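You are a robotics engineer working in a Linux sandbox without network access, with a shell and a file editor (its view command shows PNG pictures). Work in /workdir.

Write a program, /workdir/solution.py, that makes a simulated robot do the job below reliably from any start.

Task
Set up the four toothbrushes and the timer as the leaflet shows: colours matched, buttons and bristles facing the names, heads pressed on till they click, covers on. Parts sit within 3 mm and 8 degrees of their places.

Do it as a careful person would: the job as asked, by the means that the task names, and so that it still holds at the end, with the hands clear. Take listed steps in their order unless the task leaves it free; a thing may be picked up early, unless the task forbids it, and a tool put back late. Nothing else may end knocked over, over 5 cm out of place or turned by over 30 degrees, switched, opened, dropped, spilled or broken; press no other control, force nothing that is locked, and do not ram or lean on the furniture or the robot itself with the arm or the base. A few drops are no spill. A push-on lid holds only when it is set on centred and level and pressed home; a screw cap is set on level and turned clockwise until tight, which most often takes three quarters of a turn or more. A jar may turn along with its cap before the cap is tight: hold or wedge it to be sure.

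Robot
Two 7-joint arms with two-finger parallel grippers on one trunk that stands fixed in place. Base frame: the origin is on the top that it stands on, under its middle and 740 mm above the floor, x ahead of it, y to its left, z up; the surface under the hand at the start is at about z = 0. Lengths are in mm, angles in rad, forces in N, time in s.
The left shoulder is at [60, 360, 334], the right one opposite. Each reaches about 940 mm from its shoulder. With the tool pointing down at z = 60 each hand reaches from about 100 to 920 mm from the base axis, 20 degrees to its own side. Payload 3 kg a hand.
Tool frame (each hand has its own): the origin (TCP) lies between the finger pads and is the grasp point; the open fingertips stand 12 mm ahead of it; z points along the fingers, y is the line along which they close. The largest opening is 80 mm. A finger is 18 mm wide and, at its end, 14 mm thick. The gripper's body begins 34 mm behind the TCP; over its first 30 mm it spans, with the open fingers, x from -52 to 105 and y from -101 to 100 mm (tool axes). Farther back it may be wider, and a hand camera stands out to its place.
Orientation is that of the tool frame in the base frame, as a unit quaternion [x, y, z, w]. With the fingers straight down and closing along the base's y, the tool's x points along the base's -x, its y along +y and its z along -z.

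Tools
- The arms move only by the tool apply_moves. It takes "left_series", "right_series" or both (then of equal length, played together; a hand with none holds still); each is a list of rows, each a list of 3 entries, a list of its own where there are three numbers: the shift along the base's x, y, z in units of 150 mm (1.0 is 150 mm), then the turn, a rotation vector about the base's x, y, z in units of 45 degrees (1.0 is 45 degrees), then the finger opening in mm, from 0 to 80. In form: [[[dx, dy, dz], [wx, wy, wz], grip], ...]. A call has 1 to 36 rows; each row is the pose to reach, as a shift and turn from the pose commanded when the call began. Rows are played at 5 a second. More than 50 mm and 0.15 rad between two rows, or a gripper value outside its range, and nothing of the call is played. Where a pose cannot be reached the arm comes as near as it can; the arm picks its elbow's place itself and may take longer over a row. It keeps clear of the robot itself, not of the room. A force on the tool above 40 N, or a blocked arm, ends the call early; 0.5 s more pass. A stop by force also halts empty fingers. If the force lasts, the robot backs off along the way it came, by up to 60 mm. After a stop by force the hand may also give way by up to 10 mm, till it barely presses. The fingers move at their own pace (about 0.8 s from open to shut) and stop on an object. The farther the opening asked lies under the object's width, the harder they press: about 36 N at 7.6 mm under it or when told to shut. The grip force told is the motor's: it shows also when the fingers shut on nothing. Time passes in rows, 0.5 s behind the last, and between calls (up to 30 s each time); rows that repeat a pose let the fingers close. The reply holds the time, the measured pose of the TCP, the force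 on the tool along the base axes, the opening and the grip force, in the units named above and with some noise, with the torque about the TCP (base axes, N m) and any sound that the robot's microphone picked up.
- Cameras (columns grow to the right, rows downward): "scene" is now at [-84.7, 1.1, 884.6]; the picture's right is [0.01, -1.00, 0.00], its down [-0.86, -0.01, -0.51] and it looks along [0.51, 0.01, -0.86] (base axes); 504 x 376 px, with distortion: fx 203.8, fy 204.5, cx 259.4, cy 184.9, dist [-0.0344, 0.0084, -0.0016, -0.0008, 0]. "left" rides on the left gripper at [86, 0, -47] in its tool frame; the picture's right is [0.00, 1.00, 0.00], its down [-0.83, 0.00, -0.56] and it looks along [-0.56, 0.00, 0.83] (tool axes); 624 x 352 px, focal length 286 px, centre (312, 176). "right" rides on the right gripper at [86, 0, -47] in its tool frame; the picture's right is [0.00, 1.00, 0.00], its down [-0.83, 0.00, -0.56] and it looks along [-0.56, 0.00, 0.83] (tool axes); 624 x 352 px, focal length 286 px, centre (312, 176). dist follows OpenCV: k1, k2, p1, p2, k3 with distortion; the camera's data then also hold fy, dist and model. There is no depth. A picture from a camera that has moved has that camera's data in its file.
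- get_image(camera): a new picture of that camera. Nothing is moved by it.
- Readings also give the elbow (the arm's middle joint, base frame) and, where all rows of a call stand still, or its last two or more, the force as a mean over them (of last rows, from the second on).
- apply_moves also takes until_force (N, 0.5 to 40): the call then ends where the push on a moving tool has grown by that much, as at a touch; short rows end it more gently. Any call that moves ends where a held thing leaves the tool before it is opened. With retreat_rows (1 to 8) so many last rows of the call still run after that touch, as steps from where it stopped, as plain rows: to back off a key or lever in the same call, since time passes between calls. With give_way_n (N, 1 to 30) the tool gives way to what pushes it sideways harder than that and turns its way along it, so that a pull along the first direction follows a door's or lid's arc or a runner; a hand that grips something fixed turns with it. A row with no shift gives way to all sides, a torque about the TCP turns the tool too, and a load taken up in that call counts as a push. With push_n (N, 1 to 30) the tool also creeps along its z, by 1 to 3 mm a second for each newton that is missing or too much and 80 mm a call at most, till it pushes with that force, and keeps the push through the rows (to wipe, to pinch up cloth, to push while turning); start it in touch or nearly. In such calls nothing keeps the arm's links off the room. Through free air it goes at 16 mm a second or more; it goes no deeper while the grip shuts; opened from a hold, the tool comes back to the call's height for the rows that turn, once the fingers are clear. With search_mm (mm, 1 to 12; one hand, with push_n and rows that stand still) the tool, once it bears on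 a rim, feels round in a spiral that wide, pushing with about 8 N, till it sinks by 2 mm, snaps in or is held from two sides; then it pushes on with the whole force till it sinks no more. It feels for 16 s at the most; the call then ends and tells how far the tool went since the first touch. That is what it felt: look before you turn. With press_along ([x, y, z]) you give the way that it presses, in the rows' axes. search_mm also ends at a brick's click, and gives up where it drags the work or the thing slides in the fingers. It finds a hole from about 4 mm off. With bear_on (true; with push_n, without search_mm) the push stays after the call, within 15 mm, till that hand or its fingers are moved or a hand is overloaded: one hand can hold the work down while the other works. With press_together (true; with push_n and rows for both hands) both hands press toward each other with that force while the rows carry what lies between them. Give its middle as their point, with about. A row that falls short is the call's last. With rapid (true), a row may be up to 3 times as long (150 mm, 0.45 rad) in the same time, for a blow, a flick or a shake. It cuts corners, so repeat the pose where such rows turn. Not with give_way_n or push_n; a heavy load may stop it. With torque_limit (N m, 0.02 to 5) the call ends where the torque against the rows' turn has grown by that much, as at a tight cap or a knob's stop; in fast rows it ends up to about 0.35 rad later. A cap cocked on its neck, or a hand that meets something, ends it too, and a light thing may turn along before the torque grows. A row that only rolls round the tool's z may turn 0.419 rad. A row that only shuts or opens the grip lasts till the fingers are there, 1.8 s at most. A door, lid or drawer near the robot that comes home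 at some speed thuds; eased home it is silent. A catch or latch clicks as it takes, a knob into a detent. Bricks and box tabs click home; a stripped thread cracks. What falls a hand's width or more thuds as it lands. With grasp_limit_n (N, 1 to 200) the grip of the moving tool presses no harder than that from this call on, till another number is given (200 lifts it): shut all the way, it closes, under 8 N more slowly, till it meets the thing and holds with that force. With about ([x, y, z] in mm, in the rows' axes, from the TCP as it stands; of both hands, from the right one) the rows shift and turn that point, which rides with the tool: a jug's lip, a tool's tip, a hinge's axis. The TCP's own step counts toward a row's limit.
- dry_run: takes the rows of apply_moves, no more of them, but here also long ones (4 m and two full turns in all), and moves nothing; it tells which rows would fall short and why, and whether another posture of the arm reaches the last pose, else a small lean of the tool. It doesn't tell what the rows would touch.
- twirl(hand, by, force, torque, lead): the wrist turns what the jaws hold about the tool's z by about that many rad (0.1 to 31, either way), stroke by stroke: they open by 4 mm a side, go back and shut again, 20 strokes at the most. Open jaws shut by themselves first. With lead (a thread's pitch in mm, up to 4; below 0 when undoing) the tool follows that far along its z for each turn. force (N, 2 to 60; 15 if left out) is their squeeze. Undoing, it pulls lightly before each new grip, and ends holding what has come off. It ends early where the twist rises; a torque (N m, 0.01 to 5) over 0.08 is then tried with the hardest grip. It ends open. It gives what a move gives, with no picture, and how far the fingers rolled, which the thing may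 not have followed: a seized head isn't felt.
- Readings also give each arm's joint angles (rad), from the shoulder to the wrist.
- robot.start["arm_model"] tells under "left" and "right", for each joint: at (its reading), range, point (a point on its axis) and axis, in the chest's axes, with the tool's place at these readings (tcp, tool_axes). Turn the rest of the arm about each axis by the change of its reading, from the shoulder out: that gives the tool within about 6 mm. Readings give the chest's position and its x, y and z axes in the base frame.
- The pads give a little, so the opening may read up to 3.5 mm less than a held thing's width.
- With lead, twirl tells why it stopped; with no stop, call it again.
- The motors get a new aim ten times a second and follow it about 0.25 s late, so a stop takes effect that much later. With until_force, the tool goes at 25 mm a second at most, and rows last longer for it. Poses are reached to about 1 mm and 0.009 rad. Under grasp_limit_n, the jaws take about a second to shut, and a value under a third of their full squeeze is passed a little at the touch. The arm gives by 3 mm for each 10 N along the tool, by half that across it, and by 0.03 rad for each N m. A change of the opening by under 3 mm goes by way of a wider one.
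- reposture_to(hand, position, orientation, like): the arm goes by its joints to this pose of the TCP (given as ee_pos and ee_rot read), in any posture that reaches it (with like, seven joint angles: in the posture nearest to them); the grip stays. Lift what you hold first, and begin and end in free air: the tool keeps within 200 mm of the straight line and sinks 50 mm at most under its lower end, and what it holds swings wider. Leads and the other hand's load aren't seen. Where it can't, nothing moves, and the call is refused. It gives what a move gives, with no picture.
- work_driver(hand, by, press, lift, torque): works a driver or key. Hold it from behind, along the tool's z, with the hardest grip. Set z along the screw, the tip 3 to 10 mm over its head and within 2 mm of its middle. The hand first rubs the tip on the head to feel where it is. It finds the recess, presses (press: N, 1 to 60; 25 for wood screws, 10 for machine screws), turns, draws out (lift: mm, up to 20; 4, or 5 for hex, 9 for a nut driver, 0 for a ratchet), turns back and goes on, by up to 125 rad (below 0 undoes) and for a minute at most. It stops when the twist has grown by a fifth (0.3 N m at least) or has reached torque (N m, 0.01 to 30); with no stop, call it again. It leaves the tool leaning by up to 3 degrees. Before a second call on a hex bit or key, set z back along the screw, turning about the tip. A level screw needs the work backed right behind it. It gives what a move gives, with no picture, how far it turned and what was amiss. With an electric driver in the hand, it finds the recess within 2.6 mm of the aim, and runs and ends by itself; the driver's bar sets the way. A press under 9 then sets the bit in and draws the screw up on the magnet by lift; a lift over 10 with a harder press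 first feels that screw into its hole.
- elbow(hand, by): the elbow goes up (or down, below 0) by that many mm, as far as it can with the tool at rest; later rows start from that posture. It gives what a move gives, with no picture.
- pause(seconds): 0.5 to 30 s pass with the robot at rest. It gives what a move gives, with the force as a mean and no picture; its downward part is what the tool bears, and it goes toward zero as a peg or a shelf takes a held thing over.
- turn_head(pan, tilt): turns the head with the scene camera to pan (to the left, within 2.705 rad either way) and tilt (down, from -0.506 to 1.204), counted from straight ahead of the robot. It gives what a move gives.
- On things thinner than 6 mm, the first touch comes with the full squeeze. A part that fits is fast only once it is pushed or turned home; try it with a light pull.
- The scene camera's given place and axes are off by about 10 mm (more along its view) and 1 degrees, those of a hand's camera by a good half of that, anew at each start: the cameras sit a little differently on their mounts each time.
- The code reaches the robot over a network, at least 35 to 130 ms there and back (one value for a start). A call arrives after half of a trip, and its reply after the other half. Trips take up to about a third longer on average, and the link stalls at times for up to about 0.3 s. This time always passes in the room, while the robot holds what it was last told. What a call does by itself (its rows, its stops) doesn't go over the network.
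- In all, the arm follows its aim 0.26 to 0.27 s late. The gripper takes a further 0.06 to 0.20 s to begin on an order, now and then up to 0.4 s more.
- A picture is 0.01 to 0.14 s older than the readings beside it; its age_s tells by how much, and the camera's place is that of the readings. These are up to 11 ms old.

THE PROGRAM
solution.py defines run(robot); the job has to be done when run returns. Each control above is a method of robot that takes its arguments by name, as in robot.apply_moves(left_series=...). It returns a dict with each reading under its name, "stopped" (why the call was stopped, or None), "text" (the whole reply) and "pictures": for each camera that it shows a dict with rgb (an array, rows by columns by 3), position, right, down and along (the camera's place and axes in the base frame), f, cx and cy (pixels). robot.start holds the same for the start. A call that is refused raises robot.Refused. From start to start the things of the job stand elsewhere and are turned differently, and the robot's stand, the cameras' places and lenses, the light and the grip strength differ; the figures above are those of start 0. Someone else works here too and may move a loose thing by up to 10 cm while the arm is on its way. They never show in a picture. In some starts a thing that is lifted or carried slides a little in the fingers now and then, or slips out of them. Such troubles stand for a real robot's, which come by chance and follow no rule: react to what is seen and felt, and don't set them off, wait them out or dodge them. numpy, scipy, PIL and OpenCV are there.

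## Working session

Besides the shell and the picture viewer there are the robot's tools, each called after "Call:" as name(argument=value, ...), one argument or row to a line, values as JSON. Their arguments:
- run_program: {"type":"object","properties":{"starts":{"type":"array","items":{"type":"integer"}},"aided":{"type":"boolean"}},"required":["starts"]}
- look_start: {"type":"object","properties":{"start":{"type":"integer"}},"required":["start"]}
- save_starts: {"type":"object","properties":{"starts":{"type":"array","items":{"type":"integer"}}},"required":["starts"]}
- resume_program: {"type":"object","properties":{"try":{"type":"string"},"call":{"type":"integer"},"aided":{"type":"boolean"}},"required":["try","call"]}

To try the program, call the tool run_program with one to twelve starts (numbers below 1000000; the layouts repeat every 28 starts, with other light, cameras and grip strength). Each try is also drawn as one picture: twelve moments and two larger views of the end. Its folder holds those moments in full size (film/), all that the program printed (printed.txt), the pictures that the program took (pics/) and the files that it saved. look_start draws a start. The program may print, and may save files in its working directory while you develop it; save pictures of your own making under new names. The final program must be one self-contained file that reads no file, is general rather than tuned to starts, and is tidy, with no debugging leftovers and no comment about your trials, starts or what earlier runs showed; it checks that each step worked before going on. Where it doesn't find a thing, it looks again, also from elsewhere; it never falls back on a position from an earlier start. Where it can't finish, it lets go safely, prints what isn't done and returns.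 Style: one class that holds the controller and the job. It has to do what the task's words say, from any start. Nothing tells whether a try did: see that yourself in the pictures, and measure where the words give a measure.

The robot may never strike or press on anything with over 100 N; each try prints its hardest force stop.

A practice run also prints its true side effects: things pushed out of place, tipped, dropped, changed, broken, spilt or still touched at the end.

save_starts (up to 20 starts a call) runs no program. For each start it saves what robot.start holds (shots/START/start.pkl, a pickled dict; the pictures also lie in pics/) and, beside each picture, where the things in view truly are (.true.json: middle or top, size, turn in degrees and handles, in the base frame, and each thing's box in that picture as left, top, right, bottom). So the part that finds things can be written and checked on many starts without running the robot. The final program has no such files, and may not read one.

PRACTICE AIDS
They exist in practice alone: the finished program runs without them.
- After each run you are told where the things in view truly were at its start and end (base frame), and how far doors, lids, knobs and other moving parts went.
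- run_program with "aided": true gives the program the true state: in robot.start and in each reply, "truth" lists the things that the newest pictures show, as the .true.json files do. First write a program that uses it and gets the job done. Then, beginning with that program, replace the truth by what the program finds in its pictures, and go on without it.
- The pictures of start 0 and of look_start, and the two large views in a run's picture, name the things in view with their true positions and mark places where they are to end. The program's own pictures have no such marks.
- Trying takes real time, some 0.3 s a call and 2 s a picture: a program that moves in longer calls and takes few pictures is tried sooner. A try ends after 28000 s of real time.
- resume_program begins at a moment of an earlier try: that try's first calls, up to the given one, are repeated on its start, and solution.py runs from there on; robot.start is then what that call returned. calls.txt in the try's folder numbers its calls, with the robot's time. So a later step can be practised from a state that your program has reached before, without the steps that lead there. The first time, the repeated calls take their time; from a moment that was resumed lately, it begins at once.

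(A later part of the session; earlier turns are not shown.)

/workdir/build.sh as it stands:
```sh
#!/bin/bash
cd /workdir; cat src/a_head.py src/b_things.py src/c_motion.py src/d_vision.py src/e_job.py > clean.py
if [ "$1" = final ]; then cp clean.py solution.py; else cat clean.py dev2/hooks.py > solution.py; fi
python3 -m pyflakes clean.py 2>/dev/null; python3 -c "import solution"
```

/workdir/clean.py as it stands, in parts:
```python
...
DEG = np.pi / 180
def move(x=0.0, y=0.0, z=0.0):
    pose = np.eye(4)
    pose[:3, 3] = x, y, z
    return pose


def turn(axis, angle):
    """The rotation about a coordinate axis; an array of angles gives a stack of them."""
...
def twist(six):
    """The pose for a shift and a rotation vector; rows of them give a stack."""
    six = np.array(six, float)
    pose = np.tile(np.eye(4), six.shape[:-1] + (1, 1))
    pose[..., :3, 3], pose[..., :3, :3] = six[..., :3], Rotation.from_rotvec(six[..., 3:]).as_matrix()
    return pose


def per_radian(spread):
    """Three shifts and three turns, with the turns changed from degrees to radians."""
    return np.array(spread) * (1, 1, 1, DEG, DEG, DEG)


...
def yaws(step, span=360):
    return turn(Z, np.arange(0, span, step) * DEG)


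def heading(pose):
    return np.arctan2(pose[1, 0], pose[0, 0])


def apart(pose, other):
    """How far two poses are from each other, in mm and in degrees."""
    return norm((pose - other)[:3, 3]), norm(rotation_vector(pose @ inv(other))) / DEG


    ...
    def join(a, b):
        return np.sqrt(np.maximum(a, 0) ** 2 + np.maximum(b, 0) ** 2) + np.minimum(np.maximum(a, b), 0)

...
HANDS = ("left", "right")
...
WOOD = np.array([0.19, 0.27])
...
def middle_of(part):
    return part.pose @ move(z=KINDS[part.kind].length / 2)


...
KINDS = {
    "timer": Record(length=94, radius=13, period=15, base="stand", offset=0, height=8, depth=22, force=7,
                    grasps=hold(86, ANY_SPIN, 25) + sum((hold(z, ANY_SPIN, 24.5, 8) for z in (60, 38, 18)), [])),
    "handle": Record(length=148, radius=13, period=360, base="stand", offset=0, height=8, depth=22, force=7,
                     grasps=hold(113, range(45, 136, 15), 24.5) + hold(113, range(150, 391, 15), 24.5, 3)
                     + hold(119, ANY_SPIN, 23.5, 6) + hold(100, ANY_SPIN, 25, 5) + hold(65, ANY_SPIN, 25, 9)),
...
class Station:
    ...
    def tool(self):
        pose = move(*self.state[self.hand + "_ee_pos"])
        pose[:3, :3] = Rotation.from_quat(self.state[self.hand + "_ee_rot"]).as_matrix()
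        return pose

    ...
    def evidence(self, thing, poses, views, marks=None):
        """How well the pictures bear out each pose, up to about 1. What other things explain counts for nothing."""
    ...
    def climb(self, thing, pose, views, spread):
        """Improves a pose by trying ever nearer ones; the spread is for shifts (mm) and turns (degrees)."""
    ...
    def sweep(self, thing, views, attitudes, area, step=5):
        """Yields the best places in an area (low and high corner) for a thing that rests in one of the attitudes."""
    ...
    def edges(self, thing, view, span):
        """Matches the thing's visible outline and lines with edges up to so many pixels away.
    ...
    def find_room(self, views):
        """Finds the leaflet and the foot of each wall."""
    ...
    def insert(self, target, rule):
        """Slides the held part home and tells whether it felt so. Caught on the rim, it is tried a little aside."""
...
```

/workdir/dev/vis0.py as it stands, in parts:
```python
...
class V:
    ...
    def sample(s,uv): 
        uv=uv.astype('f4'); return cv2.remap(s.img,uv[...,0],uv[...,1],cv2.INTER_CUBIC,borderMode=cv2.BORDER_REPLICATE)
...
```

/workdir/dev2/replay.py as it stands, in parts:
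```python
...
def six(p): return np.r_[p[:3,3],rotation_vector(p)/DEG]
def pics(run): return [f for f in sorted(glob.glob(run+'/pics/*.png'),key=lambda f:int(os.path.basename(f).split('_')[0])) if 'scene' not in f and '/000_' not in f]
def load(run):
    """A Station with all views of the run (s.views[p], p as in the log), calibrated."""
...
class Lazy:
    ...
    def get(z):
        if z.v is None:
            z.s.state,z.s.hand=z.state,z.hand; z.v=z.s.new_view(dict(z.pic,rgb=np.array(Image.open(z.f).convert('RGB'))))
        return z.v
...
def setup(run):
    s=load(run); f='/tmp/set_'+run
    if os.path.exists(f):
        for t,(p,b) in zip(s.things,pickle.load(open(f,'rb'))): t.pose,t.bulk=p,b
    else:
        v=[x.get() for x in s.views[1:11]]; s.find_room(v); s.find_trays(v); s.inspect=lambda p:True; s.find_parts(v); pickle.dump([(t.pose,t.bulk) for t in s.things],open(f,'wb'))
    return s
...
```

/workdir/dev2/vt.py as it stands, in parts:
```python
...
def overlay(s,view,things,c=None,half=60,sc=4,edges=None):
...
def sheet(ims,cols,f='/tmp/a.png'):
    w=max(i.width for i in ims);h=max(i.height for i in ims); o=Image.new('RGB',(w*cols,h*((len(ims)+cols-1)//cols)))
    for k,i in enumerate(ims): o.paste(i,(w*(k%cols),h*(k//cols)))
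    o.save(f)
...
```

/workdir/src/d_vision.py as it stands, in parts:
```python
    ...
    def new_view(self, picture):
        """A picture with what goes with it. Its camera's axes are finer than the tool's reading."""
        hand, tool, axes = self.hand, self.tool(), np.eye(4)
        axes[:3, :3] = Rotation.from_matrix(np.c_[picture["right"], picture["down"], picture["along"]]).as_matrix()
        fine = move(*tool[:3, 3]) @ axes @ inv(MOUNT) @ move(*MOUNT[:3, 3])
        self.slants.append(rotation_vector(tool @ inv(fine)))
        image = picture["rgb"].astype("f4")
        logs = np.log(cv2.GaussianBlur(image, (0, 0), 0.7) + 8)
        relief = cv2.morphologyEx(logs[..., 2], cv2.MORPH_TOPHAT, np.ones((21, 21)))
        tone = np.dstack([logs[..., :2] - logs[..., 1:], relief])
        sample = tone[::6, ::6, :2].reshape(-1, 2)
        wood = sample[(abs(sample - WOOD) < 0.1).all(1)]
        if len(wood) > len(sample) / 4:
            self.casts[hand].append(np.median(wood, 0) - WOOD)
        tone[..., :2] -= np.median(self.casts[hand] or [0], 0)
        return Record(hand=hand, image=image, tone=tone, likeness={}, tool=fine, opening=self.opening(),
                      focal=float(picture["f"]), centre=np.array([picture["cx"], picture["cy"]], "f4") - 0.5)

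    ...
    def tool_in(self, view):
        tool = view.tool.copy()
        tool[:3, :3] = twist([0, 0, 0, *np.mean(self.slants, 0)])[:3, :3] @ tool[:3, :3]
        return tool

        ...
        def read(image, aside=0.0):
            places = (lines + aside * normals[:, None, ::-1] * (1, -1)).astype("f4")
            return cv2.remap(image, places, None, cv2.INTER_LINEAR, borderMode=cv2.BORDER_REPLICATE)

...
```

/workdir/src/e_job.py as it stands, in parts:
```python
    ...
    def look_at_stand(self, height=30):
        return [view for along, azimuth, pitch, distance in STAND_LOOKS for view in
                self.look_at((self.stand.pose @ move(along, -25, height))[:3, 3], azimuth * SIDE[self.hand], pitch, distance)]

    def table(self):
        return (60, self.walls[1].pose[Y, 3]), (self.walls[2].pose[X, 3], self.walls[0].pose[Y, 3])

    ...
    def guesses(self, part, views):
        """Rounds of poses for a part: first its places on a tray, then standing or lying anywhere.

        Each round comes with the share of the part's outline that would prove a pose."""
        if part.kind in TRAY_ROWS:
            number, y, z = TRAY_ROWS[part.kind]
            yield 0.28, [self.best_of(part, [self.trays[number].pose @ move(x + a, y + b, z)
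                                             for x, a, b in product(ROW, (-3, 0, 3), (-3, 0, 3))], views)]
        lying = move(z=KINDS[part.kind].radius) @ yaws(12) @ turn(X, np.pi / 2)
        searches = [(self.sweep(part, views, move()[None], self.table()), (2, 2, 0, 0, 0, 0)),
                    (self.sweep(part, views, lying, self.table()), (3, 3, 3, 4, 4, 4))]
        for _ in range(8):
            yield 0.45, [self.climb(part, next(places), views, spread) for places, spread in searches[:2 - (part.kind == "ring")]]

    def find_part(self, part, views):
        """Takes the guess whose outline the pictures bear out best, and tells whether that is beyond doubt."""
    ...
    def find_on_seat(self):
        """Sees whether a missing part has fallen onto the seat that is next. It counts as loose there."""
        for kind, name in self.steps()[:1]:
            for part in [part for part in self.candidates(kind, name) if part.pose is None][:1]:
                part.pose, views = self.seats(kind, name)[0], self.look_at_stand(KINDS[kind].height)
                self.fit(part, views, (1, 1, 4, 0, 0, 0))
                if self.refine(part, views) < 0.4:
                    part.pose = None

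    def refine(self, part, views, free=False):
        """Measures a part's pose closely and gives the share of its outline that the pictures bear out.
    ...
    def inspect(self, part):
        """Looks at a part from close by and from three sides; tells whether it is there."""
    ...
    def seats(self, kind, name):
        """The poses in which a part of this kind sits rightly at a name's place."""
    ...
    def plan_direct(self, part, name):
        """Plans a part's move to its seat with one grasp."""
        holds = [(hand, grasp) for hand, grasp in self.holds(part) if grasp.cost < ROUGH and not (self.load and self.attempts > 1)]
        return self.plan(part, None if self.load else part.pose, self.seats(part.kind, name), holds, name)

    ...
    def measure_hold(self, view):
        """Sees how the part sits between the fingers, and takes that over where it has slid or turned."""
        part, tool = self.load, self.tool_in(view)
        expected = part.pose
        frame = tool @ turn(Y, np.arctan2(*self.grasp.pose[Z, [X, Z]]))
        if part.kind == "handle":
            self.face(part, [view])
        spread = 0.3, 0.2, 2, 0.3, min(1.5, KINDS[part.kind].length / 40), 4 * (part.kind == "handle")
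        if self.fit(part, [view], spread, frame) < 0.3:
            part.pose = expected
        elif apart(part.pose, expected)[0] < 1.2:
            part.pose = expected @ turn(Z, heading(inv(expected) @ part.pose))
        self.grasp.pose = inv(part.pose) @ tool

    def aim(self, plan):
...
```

```bash
cd /workdir && W=200 ./lg 027_start4026 121 150; echo; n=$(grep -n DROP runs/027_start4028/log.txt | head -1 | cut -d: -f1); grep -n 'DROP\|slip\|!!' runs/027_start4028/log.txt | cut -c1-80| head -8;  W=200 ./lg 027_start4028 $((n-3)) $((n+14))
```

```text
  aim sup 0.84 moved [ 0.1 -0.1] [262.8 120.9 8.0 0 0 -169.7]
  #558 row 17 z [263.6, 121.0, 120.7] F [-1.0, -1.1, 0.6] open 23.8
  insert True calls 6 click False err [-0.8 -0.7 1.0 0 -0.1 0.3]
  #565 p110 refine handle:pink T sup 0.73 [263.4 121.1 8.0 0 0 -169.4] moved 0.6 TRUE d[ 0.4  0.1 -0. ] yaw -169.0
STEP handle green #565 t=900
  plan ('left', 'green', (5.9), '[0 0 113.0 -31.3 18.1 116.8]') handle 4.6s
  #582 p111 refine handle:green T sup 0.27 [351.2 248.0 4.0 0 0 -90] moved 3.3 TRUE d[-4.8 18.   0. ] yaw -85.0 tilt 18
!! advance the handle is not where it was seen
  #635 p125 refine handle:green T sup 0.09 [153.5 103.3 -2.5 0 0 166.6] moved 2.0 TRUE d[-109.5  -17.7  -10.5] yaw -169.0
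  #635 p125 refine handle:green T sup 0.19 [352.4 241.7 4.0 0 0 -51.5] moved 5.5 TRUE d[-3.6 11.7 -0. ] yaw -85.0 tilt 18
  #635 p125 refine handle:green T sup 0.37 [359.5 216.5 4.0 0 0 25.1] moved 9.4 TRUE d[  3.5 -13.5   0. ] yaw -85.0 tilt 18
  #635 p125 refine handle:green T sup 0.21 [305.5 155.6 32.5 -102.2 -18.8 -52.4] moved 10.4 TRUE d[-18.9  -8.4 -56.7] yaw -85.0 tilt 18
  #635 p125 refine handle:green T sup 0.11 [323.3 258.1 16.8 -78.8 68.4 -102.2] moved 5.7 TRUE d[ 37.7   6.1 -56.3] yaw -85.0 tilt 18
  find handle:green False [359.5 216.5 4.0 0 0 25.1] 0.30
  #649 p128 refine handle:green T sup 0.31 [358.8 216.2 4.0 0 0 -88.7] moved 0.8 TRUE d[  2.8 -13.8   0. ] yaw -85.0 tilt 18
STEP handle green #649 t=1048
!! advance the handle was not found
  #701 p142 refine handle:green T sup 0.08 [152.4 104.3 0.6 0 0 163.0] moved 3.0 TRUE d[-110.6  -16.7   -7.4] yaw -169.0
  #701 p142 refine handle:green T sup 0.16 [348.5 248.0 4.0 0 0 -87.8] moved 2.5 TRUE d[-7.5 18.   0. ] yaw -85.0 tilt 18
  #701 p142 refine handle:green T sup 0.23 [352.6 236.6 4.0 0 0 -88.7] moved 2.5 TRUE d[-3.4  6.6  0. ] yaw -85.0 tilt 18
  #701 p142 refine handle:green T sup 0.19 [296.6 161.5 11.1 -91.0 -4.6 -54.5] moved 6.7 TRUE d[-20.8  -5.5 -62.6] yaw -85.0 tilt 18
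  #701 p142 refine handle:green T sup 0.12 [313.3 147.7 30 0 0 178.8] moved 1.8 TRUE d[-5.7 16.7 22. ] yaw -170
  #701 p142 refine handle:green T sup 0.09 [334.8 233.3 22.0 -87.9 29.0 -38.5] moved 2.8 TRUE d[ 29.3  57.4 -56.4] yaw -85.0 tilt 18
  #701 p142 refine handle:green T sup 0.16 [417.3 167.8 12.1 -88.2 -8.2 55.9] moved 140.9 TRUE d[ 14.   -5.8 -58.3] yaw -85.0 tilt 18
  find handle:green False [352.6 236.6 4.0 0 0 -88.7] 0.38
  #715 p145 refine handle:green T sup 0.16 [355.8 233.3 4.0 0 0 -87.4] moved 4.6 TRUE d[-0.2  3.3  0. ] yaw -85.0 tilt 18
STEP handle green #715 t=1179
!! advance the handle was not found
  #767 p159 refine handle:green T sup 0.07 [153.6 106.4 4.2 0 0 165.4] moved 4.9 TRUE d[-109.4  -14.6   -3.8] yaw -169.0
  #767 p159 refine handle:green T sup 0.14 [348.6 249.1 4.0 0 0 136.0] moved 1.1 TRUE d[-7.4 19.1  0. ] yaw -85.0 tilt 18

45:DROP timer:purple low [379.1   2.  111.4]
46:  #90 slip 0.0, 2.45, 0.002, 1.939, -0.005] | right_elbow: [-216.6, -360.1, 5
47:!! advance a part slipped out of the fingers
71:DROP handle:blue low [361.3 260.9 143.3]
72:  #235 slip  0.002, 2.45, 0.0, 1.939, 0.005] | right_elbow: [-215.3, -359.3, 
73:!! advance a part slipped out of the fingers
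87:!! advance the handle was not found
102:!! advance the handle was not found
  plan ('left', 'purple', (2.0), '[0 0 86.0 0 0 -90]') timer 27.1s
  #74 p19 refine timer:purple T sup 0.82 [378.1 1.5 0 0 0 0] moved 0.2 TRUE d[0.1 0.5 0. ] yaw -18.0
  #78 p20 refine timer:purple T sup 0.86 [378.1 1.4 0 0 0 0] moved 0.2 TRUE d[0.1 0.4 0. ] yaw -18.0
DROP timer:purple low [379.1   2.  111.4]
  #90 slip 0, 2.45, 0.002, 1.939, -0.005] | right_elbow: [-216.6, -360.1, 514.1] | chest position: [0.3, 0, 334.0] | chest axes: [[1.0, 0, 0], [0, 1.0, 0], [0, 0, 1.0]] | head pan, tilt: [-0.068, 1.14
!! advance a part slipped out of the fingers
  #139 p35 refine timer:purple T sup 0.05 [285.3 -24.4 11.1 0 0 -90] moved 0.2 TRUE d[-93.7 -25.4  11.1] yaw -18.0
  #139 p35 refine timer:purple T sup 0.90 [379.3 1.3 0 0 0 0] moved 2.7 TRUE d[0.3 0.3 0. ] yaw -18.0
  #139 p35 refine timer:purple T sup 0.12 [285.1 -14.0 11.5 65.1 78.5 74.1] moved 3.9 TRUE d[-47.5  -7.3 -37.4] yaw -18.0
  find timer:purple True [379.3 1.3 0 0 0 0] 0.80
STEP timer purple #139 t=248
  plan ('right', 'purple', (1.8), '[0 0 86.0 0 0 -15.0]') timer 6.8s
  #144 p36 refine timer:purple T sup 0.82 [379.5 1.1 0 0 0 0] moved 0.3 TRUE d[0.5 0.1 0. ] yaw -18.0
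  #149 p37 refine timer:purple T sup 0.82 [379.8 1.1 0 0 0 0] moved 0.2 TRUE d[0.8 0.1 0. ] yaw -18.0
  #166 p39 hold sup 0.65 fit [0 -0.1 0.3 0 0.1 0] used 0 0 open 24.3 TRUE d[ 0.8  0.  -0.5] yaw -18.0
  aim sup 0.87 moved [ 0.3 -0. ] [285.7 -25.1 8.0 0 0 0]
  #171 p40 hold sup 0.63 fit [-0.1 -0.1 0.2 0.1 0.2 0] used 0 0 open 24.3 TRUE d[ 0.8 -0.3 -0.3] yaw -18.0
  aim sup 0.86 moved [ 0.2 -0. ] [285.8 -25.1 8.0 0 0 0]
```

```bash
cd /workdir && python3 dev2/replay.py 027_start4026 1 2 72 73 111 126
```

```text
(no output)
```

View /tmp/a.png

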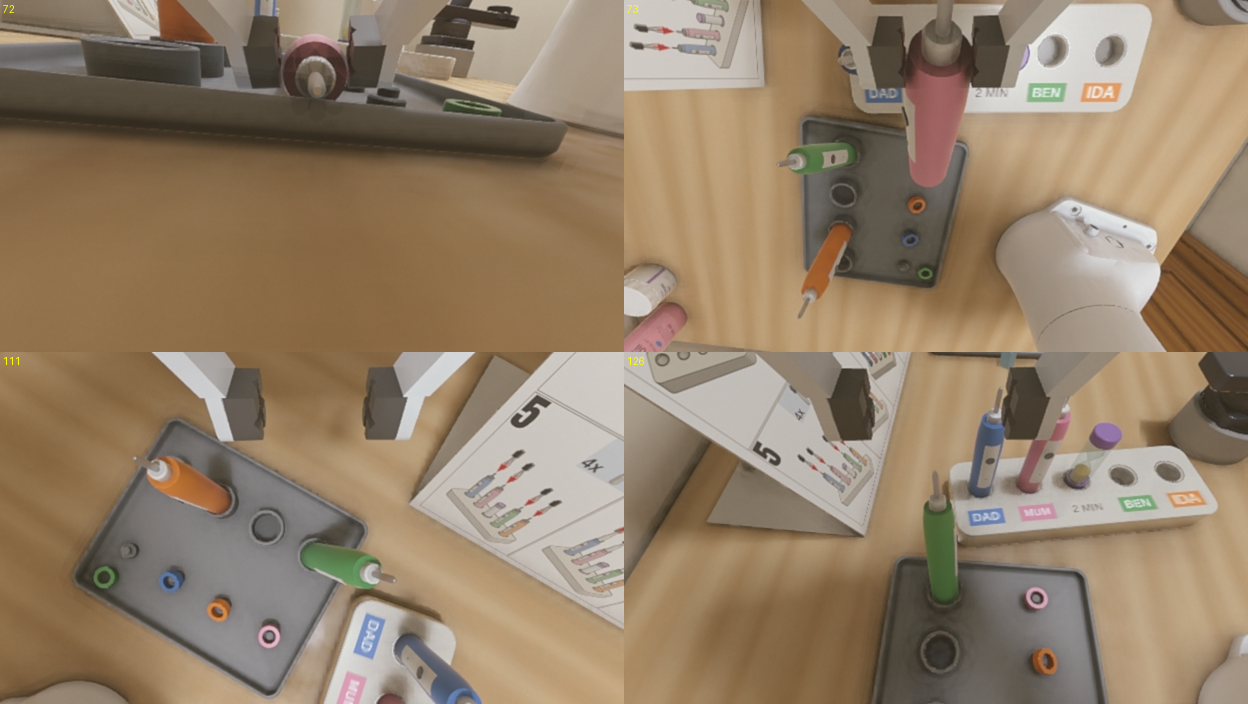

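```bash
cd /workdir && W=200 ./lg 027_start4020 1 8; cat > /tmp/t1.py <<'E'
import sys; sys.path.insert(0,'/workdir/dev2')
from replay import *
s=load('027_start4020'); v=[x.get() for x in s.views[1:11]]; s.find_room(v)
print([x for x in s.views[10].truth if 'tray' in x['name']] if s.views[10].truth else None)
for rep in range(3):
  for tray, side in zip(s.trays,(1,-1)):
    tray.pose=None
    area = (150, min(50 * side, 600 * side)), (600, max(50 * side, 600 * side))
    g=s.sweep(tray, v, turn(Z, -np.pi) @ yaws(6, 180), area, 8)
    pose=next(g); e=s.evidence(tray,[pose],v)[0]
    tray.pose, score = s.climb(tray, pose, v, (4, 4, 0, 0, 0, 2)); print(side,six(pose),e,six(tray.pose),score)
E
python3 /tmp/t1.py; python3 dev2/replay.py 027_start4020 0.6 3 1 2 3 4 5 6 7 8 9
```

```text
cal 0.8406320692734762 [300.5 68.3 0 0 0 149.0] [-3.5 2.5 7.5 -0.1 -0.1 0.2] [-1.8 5.5 1.9 0 0.1 -0.1]
!! start_up a tray was not found
cal 0.8332357074682113 [300.6 68.3 0 0 0 149.0] [-3.4 2.6 7.7 0 -0.1 0.2] [-2.2 5.4 1.9 0 0.2 -0.1]
  #141 p36 refine timer:purple T sup 0.83 [292.2 -116.0 0 0 0 0] moved 2.5 TRUE d[0.2 0.  0. ] yaw -120
  find timer:purple True [292.2 -116.0 0 0 0 0] 0.57
  #141 p36 refine handle:blue T sup 0.50 [394.7 308.5 4.0 0 0 40.7] moved 0.4 TRUE d[-0.3  0.5 -0. ] yaw -94.0
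  find handle:blue True [394.7 308.5 4.0 0 0 40.7] 0.31
  #141 p36 refine handle:pink T sup 0.56 [402.9 420 4.0 0 0 -94.4] moved 3.5 TRUE d[-0.1 -0.   0. ] yaw -94.0
[]
1 [358. 338.   0.  -0.  -0. -96.] 0.3302518995301135 [356.22 341.2    0.    -0.    -0.   -92.56] 0.3595158063655575
-1 [ 366. -296.    0.    0.    0.  -90.] 0.7511819786677127 [ 369.39 -294.12    0.      0.      0.    -89.34] 0.7900010362040425
1 [358. 338.   0.  -0.  -0. -96.] 0.3302518995301135 [355.19 341.03  -0.    -0.    -0.   -93.07] 0.35681088489132556
-1 [ 366. -296.    0.    0.    0.  -90.] 0.7511819786677127 [ 369.08 -294.31    0.      0.      0.    -89.17] 0.7887505703834917
1 [358. 338.   0.  -0.  -0. -96.] 0.3302518995301135 [356.21 341.12   0.    -0.    -0.   -92.65] 0.359882101319157
-1 [ 366. -296.    0.    0.    0.  -90.] 0.7511819786677127 [ 369.04 -294.8     0.      0.      0.    -89.11] 0.7867261815141193
```

View /tmp/a.png

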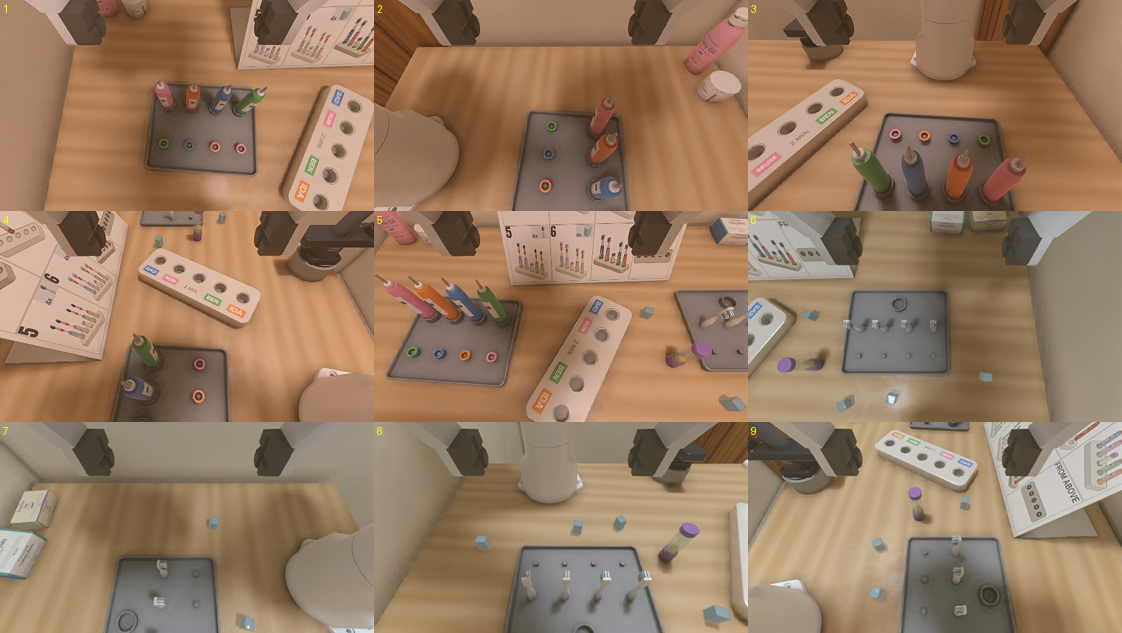

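```bash
cd /workdir && cat > /tmp/t2.py <<'E'
import sys; sys.path.insert(0,'/workdir/dev2')
from replay import *
def tone(f):
    im=np.array(Image.open(f).convert('RGB')).astype('f4'); logs=np.log(cv2.GaussianBlur(im,(0,0),.7)+8); return (logs[...,:2]-logs[...,1:])[::6,::6].reshape(-1,2)
for run in sorted(glob.glob('/workdir/runs/02[3-7]*')):
    fs=pics(run)[:10]; out=''
    for h in HANDS:
        old=[];new=[]
        for f in [f for f in fs if h in f]:
            s=tone(f); w=s[(abs(s-WOOD)<.1).all(1)]
            if len(w)>len(s)/4: old.append(np.median(w,0)-WOOD)
            c=WOOD
            for r in (.2,.12,.08):
                w=s[(abs(s-c)<r).all(1)]; c=np.median(w,0)
            if len(w)>len(s)/4: new.append(c-WOOD)
        out+=' | %d %s %d %s'%(len(old),np.median(old or [[0,0]],0),len(new),np.median(new or [[0,0]],0))
    print(run[-4:],out)
E
python3 /tmp/t2.py
```

```text
1014  | 5 [-0.02 -0.01] 5 [-0.02 -0.01] | 5 [-0.01 -0.  ] 5 [-0.01 -0.01]
1019  | 5 [-0.07 -0.01] 5 [-0.08 -0.03] | 5 [0.   0.01] 5 [-0.01 -0.02]
1021  | 5 [-0.03 -0.04] 5 [-0.03 -0.06] | 5 [-0.04 -0.04] 5 [-0.05 -0.05]
1023  | 5 [-0.02 -0.01] 5 [-0.04 -0.05] | 5 [-0.03 -0.02] 5 [-0.04 -0.03]
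1025  | 5 [-0.03 -0.03] 5 [-0.03 -0.03] | 5 [-0.02 -0.03] 5 [-0.03 -0.06]
1029  | 5 [-0.01 -0.01] 5 [-0.01 -0.01] | 5 [-0.04 -0.02] 5 [-0.07 -0.06]
1031  | 5 [-0.06 -0.03] 5 [-0.07 -0.03] | 5 [-0.02 -0.01] 5 [-0.02 -0.01]
1033  | 5 [0.03 0.01] 5 [0.03 0.01] | 5 [-0.03 -0.01] 5 [-0.03 -0.01]
1034  | 5 [-0.03 -0.02] 5 [-0.03 -0.02] | 5 [-0.03 -0.02] 5 [-0.04 -0.05]
1035  | 5 [-0.02 -0.03] 5 [-0.02 -0.04] | 5 [-0.   -0.01] 5 [-0.01 -0.03]
2018  | 5 [-0.04 -0.01] 5 [-0.05 -0.04] | 5 [-0.03 -0.05] 5 [-0.04 -0.06]
2021  | 5 [-0. -0.] 5 [-0.   -0.01] | 5 [-0.03 -0.02] 5 [-0.04 -0.05]
2024  | 5 [-0.04 -0.02] 5 [-0.04 -0.02] | 5 [-0.04 -0.03] 5 [-0.05 -0.05]
2027  | 5 [-0.01 -0.01] 5 [-0.01 -0.01] | 5 [-0.02 -0.02] 5 [-0.03 -0.05]
3024  | 5 [0.01 0.  ] 5 [0.01 0.  ] | 5 [-0.02 -0.  ] 5 [-0.03 -0.04]
3025  | 5 [-0.03 -0.01] 5 [-0.05 -0.05] | 5 [-0.03 -0.01] 5 [-0.04 -0.02]
3027  | 5 [-0.04 -0.03] 5 [-0.06 -0.07] | 5 [-0.03 -0.01] 5 [-0.03 -0.01]
3029  | 5 [-0.04 -0.03] 5 [-0.05 -0.03] | 5 [-0.04 -0.01] 5 [-0.06 -0.05]
3033  | 5 [-0.06 -0.01] 5 [-0.07 -0.03] | 5 [-0.05 -0.01] 5 [-0.06 -0.02]
3038  | 5 [0.01 0.02] 5 [-0.01 -0.01] | 5 [-0.03 -0.01] 5 [-0.04 -0.02]
3039  | 5 [ 0. -0.] 5 [-0.01 -0.04] | 5 [-0.03 -0.01] 5 [-0.03 -0.02]
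3042  | 5 [0.01 0.  ] 5 [-0.   -0.02] | 5 [-0.02 -0.  ] 5 [-0.02 -0.  ]
3043  | 5 [-0.01  0.01] 5 [-0.03 -0.02] | 5 [-0.04 -0.  ] 5 [-0.04 -0.  ]
3044  | 5 [-0.04 -0.02] 5 [-0.05 -0.04] | 5 [0.02 0.01] 5 [0.03 0.02]
3026  | 5 [-0.07 -0.03] 5 [-0.09 -0.06] | 5 [-0.03  0.  ] 5 [-0.03  0.  ]
3028  | 5 [-0.04 -0.03] 5 [-0.05 -0.05] | 5 [-0.03 -0.02] 5 [-0.03 -0.02]
3037  | 5 [-0.06 -0.03] 5 [-0.06 -0.05] | 5 [-0.01  0.01] 5 [-0.01  0.01]
3041  | 5 [0.01 0.  ] 5 [0.01 0.  ] | 5 [-0.   -0.01] 5 [-0.02 -0.03]
3043  | 5 [-0.01  0.01] 5 [-0.03 -0.02] | 5 [-0.04 -0.  ] 5 [-0.04 -0.  ]
4004  | 5 [-0.02 -0.01] 5 [-0.02 -0.01] | 5 [-0.05 -0.04] 5 [-0.06 -0.05]
4011  | 5 [0.01 0.01] 5 [0. 0.] | 5 [-0.    0.01] 5 [-0.02 -0.02]
4012  | 5 [-0.01 -0.  ] 5 [-0.01 -0.  ] | 5 [0.   0.01] 5 [-0.01 -0.01]
4014  | 5 [-0.03 -0.02] 5 [-0.04 -0.05] | 5 [0.   0.01] 5 [0.   0.01]
4016  | 5 [-0.01 -0.03] 5 [-0.01 -0.04] | 5 [0.01 0.01] 5 [-0.   -0.02]
4020  | 4 [ 0.06 -0.05] 5 [0.1  0.04] | 5 [-0.04 -0.01] 5 [-0.05 -0.04]
4025  | 5 [-0.05 -0.03] 5 [-0.05 -0.03] | 5 [-0.04 -0.05] 5 [-0.06 -0.09]
4026  | 5 [-0.03 -0.01] 5 [-0.03 -0.01] | 5 [-0.03 -0.02] 5 [-0.05 -0.05]
4028  | 5 [-0.02 -0.  ] 5 [-0.04 -0.04] | 5 [-0.04 -0.03] 5 [-0.05 -0.04]
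4030  | 5 [-0.07 -0.05] 5 [-0.07 -0.06] | 5 [-0.03 -0.03] 5 [-0.05 -0.06]
```

```bash
cd /workdir && cat > /tmp/t2.py <<'E'
import sys; sys.path.insert(0,'/workdir/dev2')
from replay import *
def tone(f):
    im=np.array(Image.open(f).convert('RGB')).astype('f4'); logs=np.log(cv2.GaussianBlur(im,(0,0),.7)+8); return (logs[...,:2]-logs[...,1:])[::6,::6].reshape(-1,2)
D=[]
for run in sorted(glob.glob('/workdir/runs/02[3-7]*')):
    fs=pics(run)[:18]; out=''
    for h in HANDS:
        old=[];new=[];cs=[]
        for f in [f for f in fs if h in f]:
            s=tone(f); w=s[(abs(s-WOOD)<.1).all(1)]
            if len(w)>len(s)/4: old.append(np.median(w,0)-WOOD)
            c=np.median(s[s.sum(1).argsort()[len(s)//2:]],0)
            w=s[(abs(s-c)<.1).all(1)]
            if len(w)>len(s)/4: new.append(np.median(w,0)-WOOD); cs.append(c-WOOD)
        o,n=np.median(old,0),np.median(new,0); D.append(np.r_[n-o,np.median(cs,0)-o,np.std(old,0),np.std(new,0),np.std(cs,0)])
        if abs(n-o).max()>.02: print(run[-4:],h,o,n,np.array(new).T)
np.set_printoptions(precision=3); print(np.median(D,0),np.std(D,0))
E
python3 /tmp/t2.py
```

```text
4020 left [ 0.06 -0.02] [0.11 0.06] [[0.13 0.14 0.11 0.1  0.12 0.1  0.12 0.11 0.11]
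 [0.09 0.11 0.06 0.05 0.07 0.04 0.08 0.05 0.06]]
[-0.001 -0.002  0.008  0.012  0.008  0.013  0.012  0.018  0.01   0.015] [0.007 0.012 0.008 0.012 0.002 0.003 0.003 0.003 0.003 0.003]
```

```bash
cd /workdir && cp -r src /tmp/src_bak_$(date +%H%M) && python3 - <<'E'
import re
def sub(f,a,b):
    s=open(f).read(); assert s.count(a)==1,(f,a,s.count(a)); open(f,'w').write(s.replace(a,b))
sub('src/d_vision.py','''        sample = tone[::6, ::6, :2].reshape(-1, 2)
        wood = sample[(abs(sample - WOOD) < 0.1).all(1)]
        if len(wood) > len(sample) / 4:
            self.casts[hand].append(np.median(wood, 0) - WOOD)
        tone[..., :2] -= np.median(self.casts[hand] or [0], 0)
''','''        sample = tone[::6, ::6, :2].reshape(-1, 2)
        warm = np.median(sample[sample.sum(1).argsort()[len(sample) // 2:]], 0)
        self.casts[hand].append(np.median(sample[(abs(sample - warm) < 0.1).all(1)], 0) - WOOD)
        tone[..., :2] -= np.median(self.casts[hand][:9], 0)
''')
sub('src/d_vision.py','''        """A picture with what goes with it. Its camera's axes are finer than the tool's reading."""''',
'''        """A picture with what goes with it. Its camera's axes are finer than the tool's reading, and
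        the table's wood in a camera's first pictures tells its colour cast."""''')
sub('src/e_job.py','''        """Rounds of poses for a part: first its places on a tray, then standing or lying anywhere.
''','''        """Rounds of poses for a part: first its places on a tray, then standing, lying or leaning anywhere.
''')
sub('src/e_job.py','''        lying = move(z=KINDS[part.kind].radius) @ yaws(12) @ turn(X, np.pi / 2)
        searches = [(self.sweep(part, views, move()[None], self.table()), (2, 2, 0, 0, 0, 0)),
                    (self.sweep(part, views, lying, self.table()), (3, 3, 3, 4, 4, 4))]
        for _ in range(8):
            yield 0.45, [self.climb(part, next(places), views, spread) for places, spread in searches[:2 - (part.kind == "ring")]]
''','''        rests = [(move()[None], (2, 2, 0, 0, 0, 0)),
                 (move(z=KINDS[part.kind].radius) @ yaws(12) @ turn(X, np.pi / 2), (3, 3, 3, 4, 4, 4)),
                 (yaws(30) @ turn(X, 18 * DEG), (3, 3, 1, 3, 3, 0))]
        searches = [(self.sweep(part, views, attitudes, self.table()), spread)
                    for attitudes, spread in rests[:{"ring": 1, "handle": 3}.get(part.kind, 2)]]
        for _ in range(8):
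            yield 0.45, [self.climb(part, next(places), views, spread) for places, spread in searches]
''')
sub('src/e_job.py','''                part.pose, views = self.seats(kind, name)[0], self.look_at_stand(KINDS[kind].height)
                self.fit(part, views, (1, 1, 4, 0, 0, 0))
                if self.refine(part, views) < 0.4:
''','''                part.pose, views = self.seats(kind, name)[0], self.look_at_stand(KINDS[kind].height)
                self.fit(part, views, (1, 1, 4, 0, 0, 0))
                if self.refine(part, views) < 0.4 or part.pose[Z, 3] < KINDS[kind].height - 3:
''')
sub('src/e_job.py','''        if self.fit(part, [view], spread, frame) < 0.3:
            part.pose = expected
        elif apart(part.pose, expected)[0] < 1.2:
            part.pose = expected @ turn(Z, heading(inv(expected) @ part.pose))
        self.grasp.pose = inv(part.pose) @ tool
''','''        found = [(0.3, expected), (self.fit(part, [view], spread, frame), part.pose)]
        if found[1][0] < 0.3 and part.kind in ("handle", "timer"):
            for part.pose in tool @ turn(Y, np.arange(-80, 81, 8) * DEG) @ inv(tool) @ expected:
                found.append((self.fit(part, [view], (2, 0.2, 2, 0.3, 4, 0), tool) - 0.1, part.pose))
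        part.pose = max(found, key=lambda option: option[0])[1]
        if apart(part.pose, expected)[0] < 1.2:
            part.pose = expected @ turn(Z, heading(inv(expected) @ part.pose))
        self.grasp.pose = inv(part.pose) @ tool
        if apart(part.pose, expected)[0] > 15:
            raise RuntimeError(f"the {part.kind} has swung round in the fingers")
''')
E
./build.sh; cat > /tmp/t3.py <<'E'
import sys; sys.path.insert(0,'/workdir/dev2')
from replay import *
s=setup('027_start4026'); v=s.views[73].get(); s.hand='left'
part=[p for p in s.parts if p.kind=='handle' and p.colour=='pink'][0]
pose=twist(per_radian([279.8,318.9,17.6,-15.9,-126.2,-127.2])); g=inv(pose)@s.tool_in(s.views[72].get())
s.load=part; s.grasp=Record(pose=g); part.pose=s.tool_in(v)@inv(g); print(six(part.pose))
f=s.fit
def fit(*a):
    r=f(*a); print('%.2f'%r,end=' '); return r
s.fit=fit
try: s.measure_hold(v)
except RuntimeError as e: print(e)
print(six(part.pose),middle_of(part)[:3,3],[x for x in s.views[73].truth if 'pink handle' in x['name']])
E
python3 /tmp/t3.py
```

```text
[ 263.82  121.04  119.09    0.31    0.58 -169.54]
0.04 0.19 0.05 0.10 0.09 0.11 0.10 0.10 0.09 0.06 0.09 0.08 0.09 0.09 0.18 0.17 0.21 0.21 0.16 0.13 0.10 0.09 [ 263.82  121.04  119.09    0.31    0.58 -169.54] [263.6  120.51 193.09] []
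```

```bash
cd /workdir && cat >> /tmp/t3.py <<'E'
s.fit=f; tool=s.tool_in(v); exp=tool@inv(g); ims=[]
print([x for x in s.views[73].truth if 'handle' in x['name']][:2], six(g))
for a in (32,40,48):
    part.pose=tool@turn(Y,a*DEG)@inv(tool)@exp; p0=part.pose
    r=s.fit(part,[v],(2,.2,2,.3,4,0),tool); print(a,r,six(inv(tool)@part.pose@inv(p0)@tool),middle_of(part)[:3,3])
    ims.append(overlay(s,v,[part],half=110,sc=2,edges=s.edges(part,v,2)))
sheet(ims,3)
E
python3 /tmp/t3.py | tail -4
```

```text
[{'name': 'blue toothbrush handle', 'centre': [319.0, 131.0, 82.0], 'size': [26.0, 26.0, 148.0], 'yaw': -170.0, 'tilt': 0, 'foot_top_z': [8.0, 156.0]}, {'name': 'pink toothbrush handle', 'centre': [261.0, 144.0, 200.0], 'size': [26.0, 26.0, 148.0], 'yaw': 123.0, 'tilt': 44, 'foot_top_z': [135.0, 264.0]}] [  0.2    8.34 112.07  90.93 -90.99  52.22]
32 0.17136578512766112 [-3.33 -0.3  -3.11 -0.35  0.4   0.  ] [260.83 134.91 202.28]
40 0.20099122098679023 [-2.03 -0.5  -0.87 -0.31  2.22 -0.  ] [259.35 141.63 207.39]
48 0.20878392218517242 [-2.12 -0.55 -1.12 -0.21 -6.65  0.  ] [259.35 141.02 206.96]
```

View /tmp/a.png

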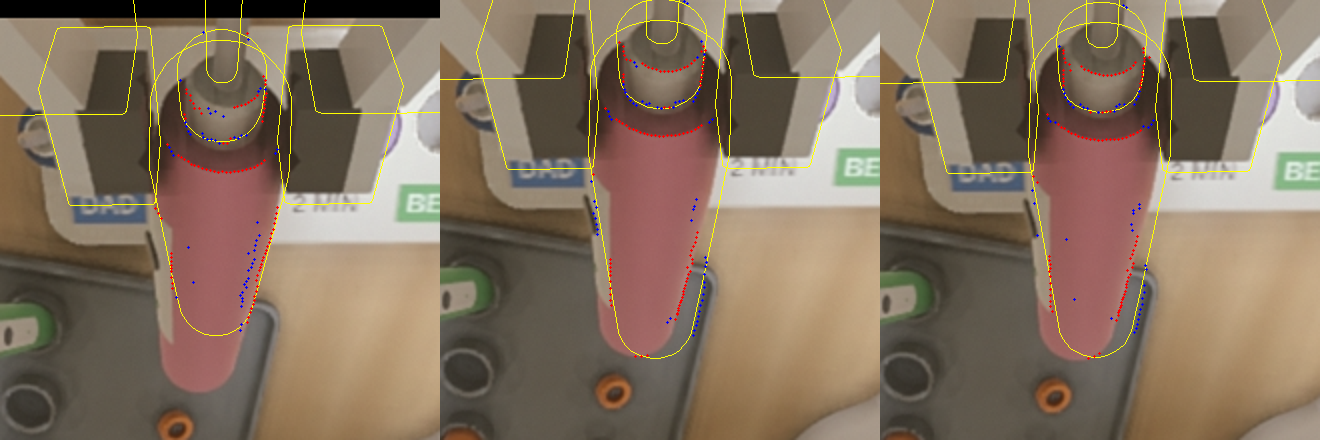

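```bash
cd /workdir && sed -i 's/(2, 0.2, 2, 0.3, 4, 0), tool)/(2, 0.5, 2, 2, 4, 2), tool)/' src/e_job.py && ./build.sh && python3 /tmp/t3.py | head -4
cat > /tmp/t4.py <<'E'
import sys; sys.path.insert(0,'/workdir/dev2')
from replay import *
for run,colour,p,true in [('027_start4026','green',125,(356,230,78)),('027_start4026','green',142,(356,230,78)),('027_start4028','blue',0,(342,263,78))]:
    s=setup(run); s.__dict__.pop('inspect',None)
    if not p: p=[int(l.split()[1][1:]) for l in s.log[73:80] if 'refine' in l][0]
    v=[x.get() for x in s.views[p-13:p-3]]; close=[x.get() for x in s.views[p+1:p+4]]
    for t in s.parts:
        if t.pose is not None and s.evidence(t,[t.pose],v)[0]<.22: t.pose=None
    part=[t for t in s.parts if t.kind=='handle' and t.colour==colour][0]; part.pose=None; t0=time.time()
    r=s.find_part(part,v); print(run,p,'find',r,part.pose is not None and (six(part.pose),middle_of(part)[:3,3]-true),time.time()-t0)
    it=iter(close); s.look_at=lambda *a:[next(it)]; s.use=lambda h:None
    r=s.inspect(part); print('  inspect',r,six(part.pose),'err',middle_of(part)[:3,3]-true,'axis',part.pose[:3,Z],'sup %.2f'%s.fit(part,close,np.zeros(6)),flush=True)
    for name in ('orange',):
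        r=s.plan_direct(part,colour); print('  plan',r and (r.hand,r.cost))
    del s,v,close
E
python3 /tmp/t4.py
```

```text
[ 263.82  121.04  119.09    0.31    0.58 -169.54]
0.05 0.16 0.03 0.10 0.09 0.13 0.11 0.11 0.09 0.07 0.10 0.09 0.11 0.11 0.19 0.31 0.36 0.29 0.20 0.15 0.14 0.12 [ 263.82  121.04  119.09    0.31    0.58 -169.54] [263.6  120.51 193.09] []
[{'name': 'blue toothbrush handle', 'centre': [319.0, 131.0, 82.0], 'size': [26.0, 26.0, 148.0], 'yaw': -170.0, 'tilt': 0, 'foot_top_z': [8.0, 156.0]}, {'name': 'pink toothbrush handle', 'centre': [261.0, 144.0, 200.0], 'size': [26.0, 26.0, 148.0], 'yaw': 123.0, 'tilt': 44, 'foot_top_z': [135.0, 264.0]}] [  0.2    8.34 112.07  90.93 -90.99  52.22]
32 0.17136578512766112 [-3.33 -0.3  -3.11 -0.35  0.4   0.  ] [260.83 134.91 202.28]
027_start4026 125 find False (array([349.76, 252.59,   7.35,  10.62,  16.69, -83.32]), array([-0.11,  0.48, -0.3 ])) 6.00462532043457
  inspect True [349.65 252.56   7.55  10.57  16.86 -83.88] err [-0.16  0.36 -0.13] axis [ 0.08 -0.3   0.95] sup 0.59
  plan ('left', np.float64(5.65966126177271))
027_start4026 142 find False (array([349.57, 252.18,   7.27,  10.32,  16.8 , -83.64]), array([-0.03,  0.23, -0.35])) 7.383206844329834
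  inspect True [349.94 252.57   6.72  10.68  16.57 -82.9 ] err [ 0.    0.5  -0.91] axis [ 0.08 -0.3   0.95] sup 0.62
  plan ('left', np.float64(5.1367436290982225))
027_start4028 59 find False (array([362.63, 260.82,   7.57,  11.93, -13.95, -91.02]), array([-0.26, -0.23,  0.53])) 6.70041823387146
  inspect False [392.58 259.93 -77.81  13.89 -14.84 -90.34] err [ 27.41  -2.07 -85.54] axis [-0.31  0.01  0.95] sup 0.00
  plan None
```

```bash
cd /workdir && python3 - <<'E'
def sub(f,a,b):
    s=open(f).read(); assert s.count(a)==1,(f,a,s.count(a)); open(f,'w').write(s.replace(a,b))
sub('src/e_job.py','''np.arange(-80, 81, 8) * DEG) @ inv(tool) @ expected:
                found.append((self.fit(part, [view], (2, 0.5, 2, 2, 4, 2), tool) - 0.1, part.pose))''','''np.r_[-78:-10:6, 12:80:6] * DEG) @ inv(tool) @ expected:
                found.append((self.fit(part, [view], (2, 0.5, 2, 2, 3, 2), tool), part.pose))''')
E
./build.sh; python3 /tmp/t3.py | head -3 | cut -c1-330; python3 - <<'E'
import glob,re,collections,numpy as np
S=collections.defaultdict(list)
for f in glob.glob('/workdir/runs/02[3-7]*/log.txt'):
    k=None
    for l in open(f):
        w=l.split()
        if w[:1]==['plan']: k=w[-2]
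        if w[2:3]==['hold']: S[k].append(float(w[4]))
for k,v in S.items(): print(k,len(v),np.sort(v)[:12],np.median(v))
E
```

```text
[ 263.82  121.04  119.09    0.31    0.58 -169.54]
0.05 0.01 0.12 0.11 0.10 0.09 0.13 0.09 0.11 0.11 0.08 0.08 0.07 0.11 0.10 0.18 0.20 0.36 0.35 0.25 0.25 0.17 0.15 0.14 0.12 the handle has swung round in the fingers
[ 257.39  191.64  152.34   -3.05   63.59 -163.64] [261.84 141.86 206.92] []
cover 294 [0.23 0.26 0.28 0.28 0.28 0.29 0.29 0.3  0.3  0.32 0.33 0.33] 0.59
timer 78 [0.4  0.43 0.45 0.46 0.46 0.46 0.47 0.48 0.48 0.49 0.5  0.5 ] 0.57
handle 303 [0.05 0.05 0.13 0.15 0.16 0.17 0.2  0.2  0.2  0.21 0.21 0.22] 0.56
ring 281 [0.16 0.17 0.17 0.17 0.17 0.17 0.17 0.18 0.18 0.2  0.21 0.21] 0.56
head 282 [0.2  0.2  0.21 0.21 0.22 0.24 0.28 0.28 0.3  0.3  0.32 0.32] 0.525
```

```bash
cd /workdir && python3 - <<'E'
import glob,re,collections,numpy as np
for f in sorted(glob.glob('/workdir/runs/02[3-7]*/log.txt')):
    k=None; L=open(f).read().splitlines()
    for n,l in enumerate(L):
        w=l.split()
        if w[:1]==['plan']: k=w[-2]; pl=l
        if w[2:3]==['hold'] and k=='handle' and float(w[4])<.3:
            ins=next((x for x in L[n:n+12] if 'insert' in x or '!!' in x),'')
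            print(f.split('/')[-2],re.sub(r'np.float64|-?0\.0\b','',pl)[7:70],'|',' '.join(w[1:12]),w[-8:] if 'TRUE' in l else '','|',ins[2:22],ins[-34:])
E
```

```text
024_start2024 ('left', None, (32.7), '[4.8 1.3 65.0 -9.8 74.5 12.8]') handle  | p67 hold sup 0.15 fit [-2.6 -0.8 3.6 -0.9 2.4 -1.9] ['d[', '2.3', '2.1', '28.7]', 'yaw', '28.0', 'tilt', '179'] |  advance the handle  ndle did not stay where it was put
024_start2024 ('left', None, (32.7), '[4.8 1.3 65.0 -9.8 74.5 12.8]') handle  | p68 hold sup 0.13 fit [-2.5 -0.9 3.6 -1.0 2.3 -0.9] ['d[', '2.1', '2.', '28.8]', 'yaw', '28.0', 'tilt', '179'] |  advance the handle  ndle did not stay where it was put
024_start2024 ('left', None, (23.4), '[8.7 2.3 119.0 -9.8 74.5 12.8]') handle | p90 hold sup 0.20 fit [1.0 -0.3 0.4 0.0 -0.0 2.9] ['d[', '7.6', '37.8', '21.8]', 'yaw', '-146.0', 'tilt', '148'] |  advance the handle  ndle did not stay where it was put
024_start2024 ('left', None, (23.4), '[8.7 2.3 119.0 -9.8 74.5 12.8]') handle | p91 hold sup 0.20 fit [1.1 -0.2 0.5 -0.0 -0.0 2.7] ['d[', '7.2', '38.', '21.7]', 'yaw', '-145.0', 'tilt', '148'] |  advance the handle  ndle did not stay where it was put
024_start2024 ('right', None, (13.5), '[-8.7 2.3 10 -11.8 -89.4 -11.8]') hand | p136 hold sup 0.21 fit [-1.7 0.8 0.7 0.1 0.8 5.2] ['TRUE', 'd[-0.3', '-0.2', '-1.7]', 'yaw', '0.0', 'tilt', '90'] |  x cannot be reached !! x cannot be reached
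024_start2024 ('right', None, (13.5), '[-8.7 2.3 10 -11.8 -89.4 -11.8]') hand | p137 hold sup 0.22 fit [-1.1 0.9 1.3 0.1 0.4 5.3] ['d[', '0.', '-0.9', '-1.4]', 'yaw', '0.0', 'tilt', '90'] |  x cannot be reached !! x cannot be reached
024_start2024 ('right', None, (37.2), '[4.3 -2.5 65.0 19.6 73.2 -25.6]') hand | p208 hold sup 0.21 fit [-1.3 1.2 1.8 1.0 1.5 -2.1] ['d[', '2.2', '0.6', '33.8]', 'yaw', '32.0', 'tilt', '175'] |  advance the handle  ndle did not stay where it was put
024_start2024 ('right', None, (37.2), '[4.3 -2.5 65.0 19.6 73.2 -25.6]') hand | p209 hold sup 0.20 fit [-1.1 0.8 1.5 0.8 1.3 -1.2] ['d[', '2.3', '0.4', '33.3]', 'yaw', '32.0', 'tilt', '176'] |  advance the handle  ndle did not stay where it was put
027_start4014 ('left', 'blue', (11.1), '[  119.0 5.9 14.2 -44.7]') handle 7.8 | p48 hold sup 0.26 fit [0.9 1.1 -0.5 0.4 -0.4 3.4] ['open', '23.1', 'TRUE', 'd[0.', '0.4', '0.2]', 'yaw', '17.0'] | insert True calls 6  e err [1.2 -1.2 0.2 -0.4 -0.4 0.1]
027_start4014 ('left', 'blue', (11.1), '[  119.0 5.9 14.2 -44.7]') handle 7.8 | p49 hold sup 0.27 fit [0.3 1.5 -0.9 0.6 -0.1 2.4] ['open', '23.1', 'TRUE', 'd[-0.5', '-0.2', '0.5]', 'yaw', '17.0'] | insert True calls 6  e err [1.2 -1.2 0.2 -0.4 -0.4 0.1]
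027_start4020 ('left', 'blue', (11.0), '[  119.0 17.6 7.3 -134.1]') handle 5. | p50 hold sup 0.16 fit [0.7 0.5 0.5 0.2 -0.4 -2.1] ['open', '22.9', 'TRUE', 'd[-0.', '0.1', '-0.6]', 'yaw', '-38.0'] | insert True calls 13  err [-1.7 -1.5 -0.2 -0.2 0.0 0.2]
027_start4020 ('left', 'blue', (11.0), '[  119.0 17.6 7.3 -134.1]') handle 5. | p51 hold sup 0.17 fit [0.8 0.3 0.5 0.1 -0.4 -1.0] ['TRUE', 'd[-0.3', '-0.1', '-0.2]', 'yaw', '-38.0', 'tilt', '1'] | insert True calls 13  err [-1.7 -1.5 -0.2 -0.2 0.0 0.2]
027_start4020 ('left', 'blue', (7.4), '[  113.0 -23.5 23.5 87.8]') handle 7.8 | p57 hold sup 0.23 fit [-0.4 0.3 -0.2 0.0 0.2 1.8] ['d[', '0.3', '-0.2', '-0.3]', 'yaw', '-175.0', 'tilt', '1'] | insert True calls 6  se err [0.4 0.1 0.2 -0.2 0.2 -0.1]
027_start4020 ('left', 'blue', (7.4), '[  113.0 -23.5 23.5 87.8]') handle 7.8 | p58 hold sup 0.24 fit [-0.4 0.2 -0.0 0.0 0.2 0.3] ['d[-0.2', '0.7', '0.', ']', 'yaw', '-176.0', 'tilt', '1'] | insert True calls 6  se err [0.4 0.1 0.2 -0.2 0.2 -0.1]
027_start4026 ('left', 'pink', (15.7), '[ 9.0 113.0 -46.7 46.7 80.9]') handle | p73 hold sup 0.05 fit [0.5 0.0 1.3 -0.0 0.0 2.9] ['d[', '2.4', '-23.5', '-6.9]', 'yaw', '123.0', 'tilt', '44'] | insert False calls 6 e err [0.9 0.4 -6.7 -0.0 -0.2 0.1]
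027_start4026 ('left', 'pink', (15.7), '[ 9.0 113.0 -46.7 46.7 80.9]') handle | p74 hold sup 0.05 fit [0.5 -0.4 1.6 -0.2 -0.0 3.1] ['d[', '2.2', '-23.2', '-5.9]', 'yaw', '122.0', 'tilt', '43'] | insert False calls 6 e err [0.9 0.4 -6.7 -0.0 -0.2 0.1]
```

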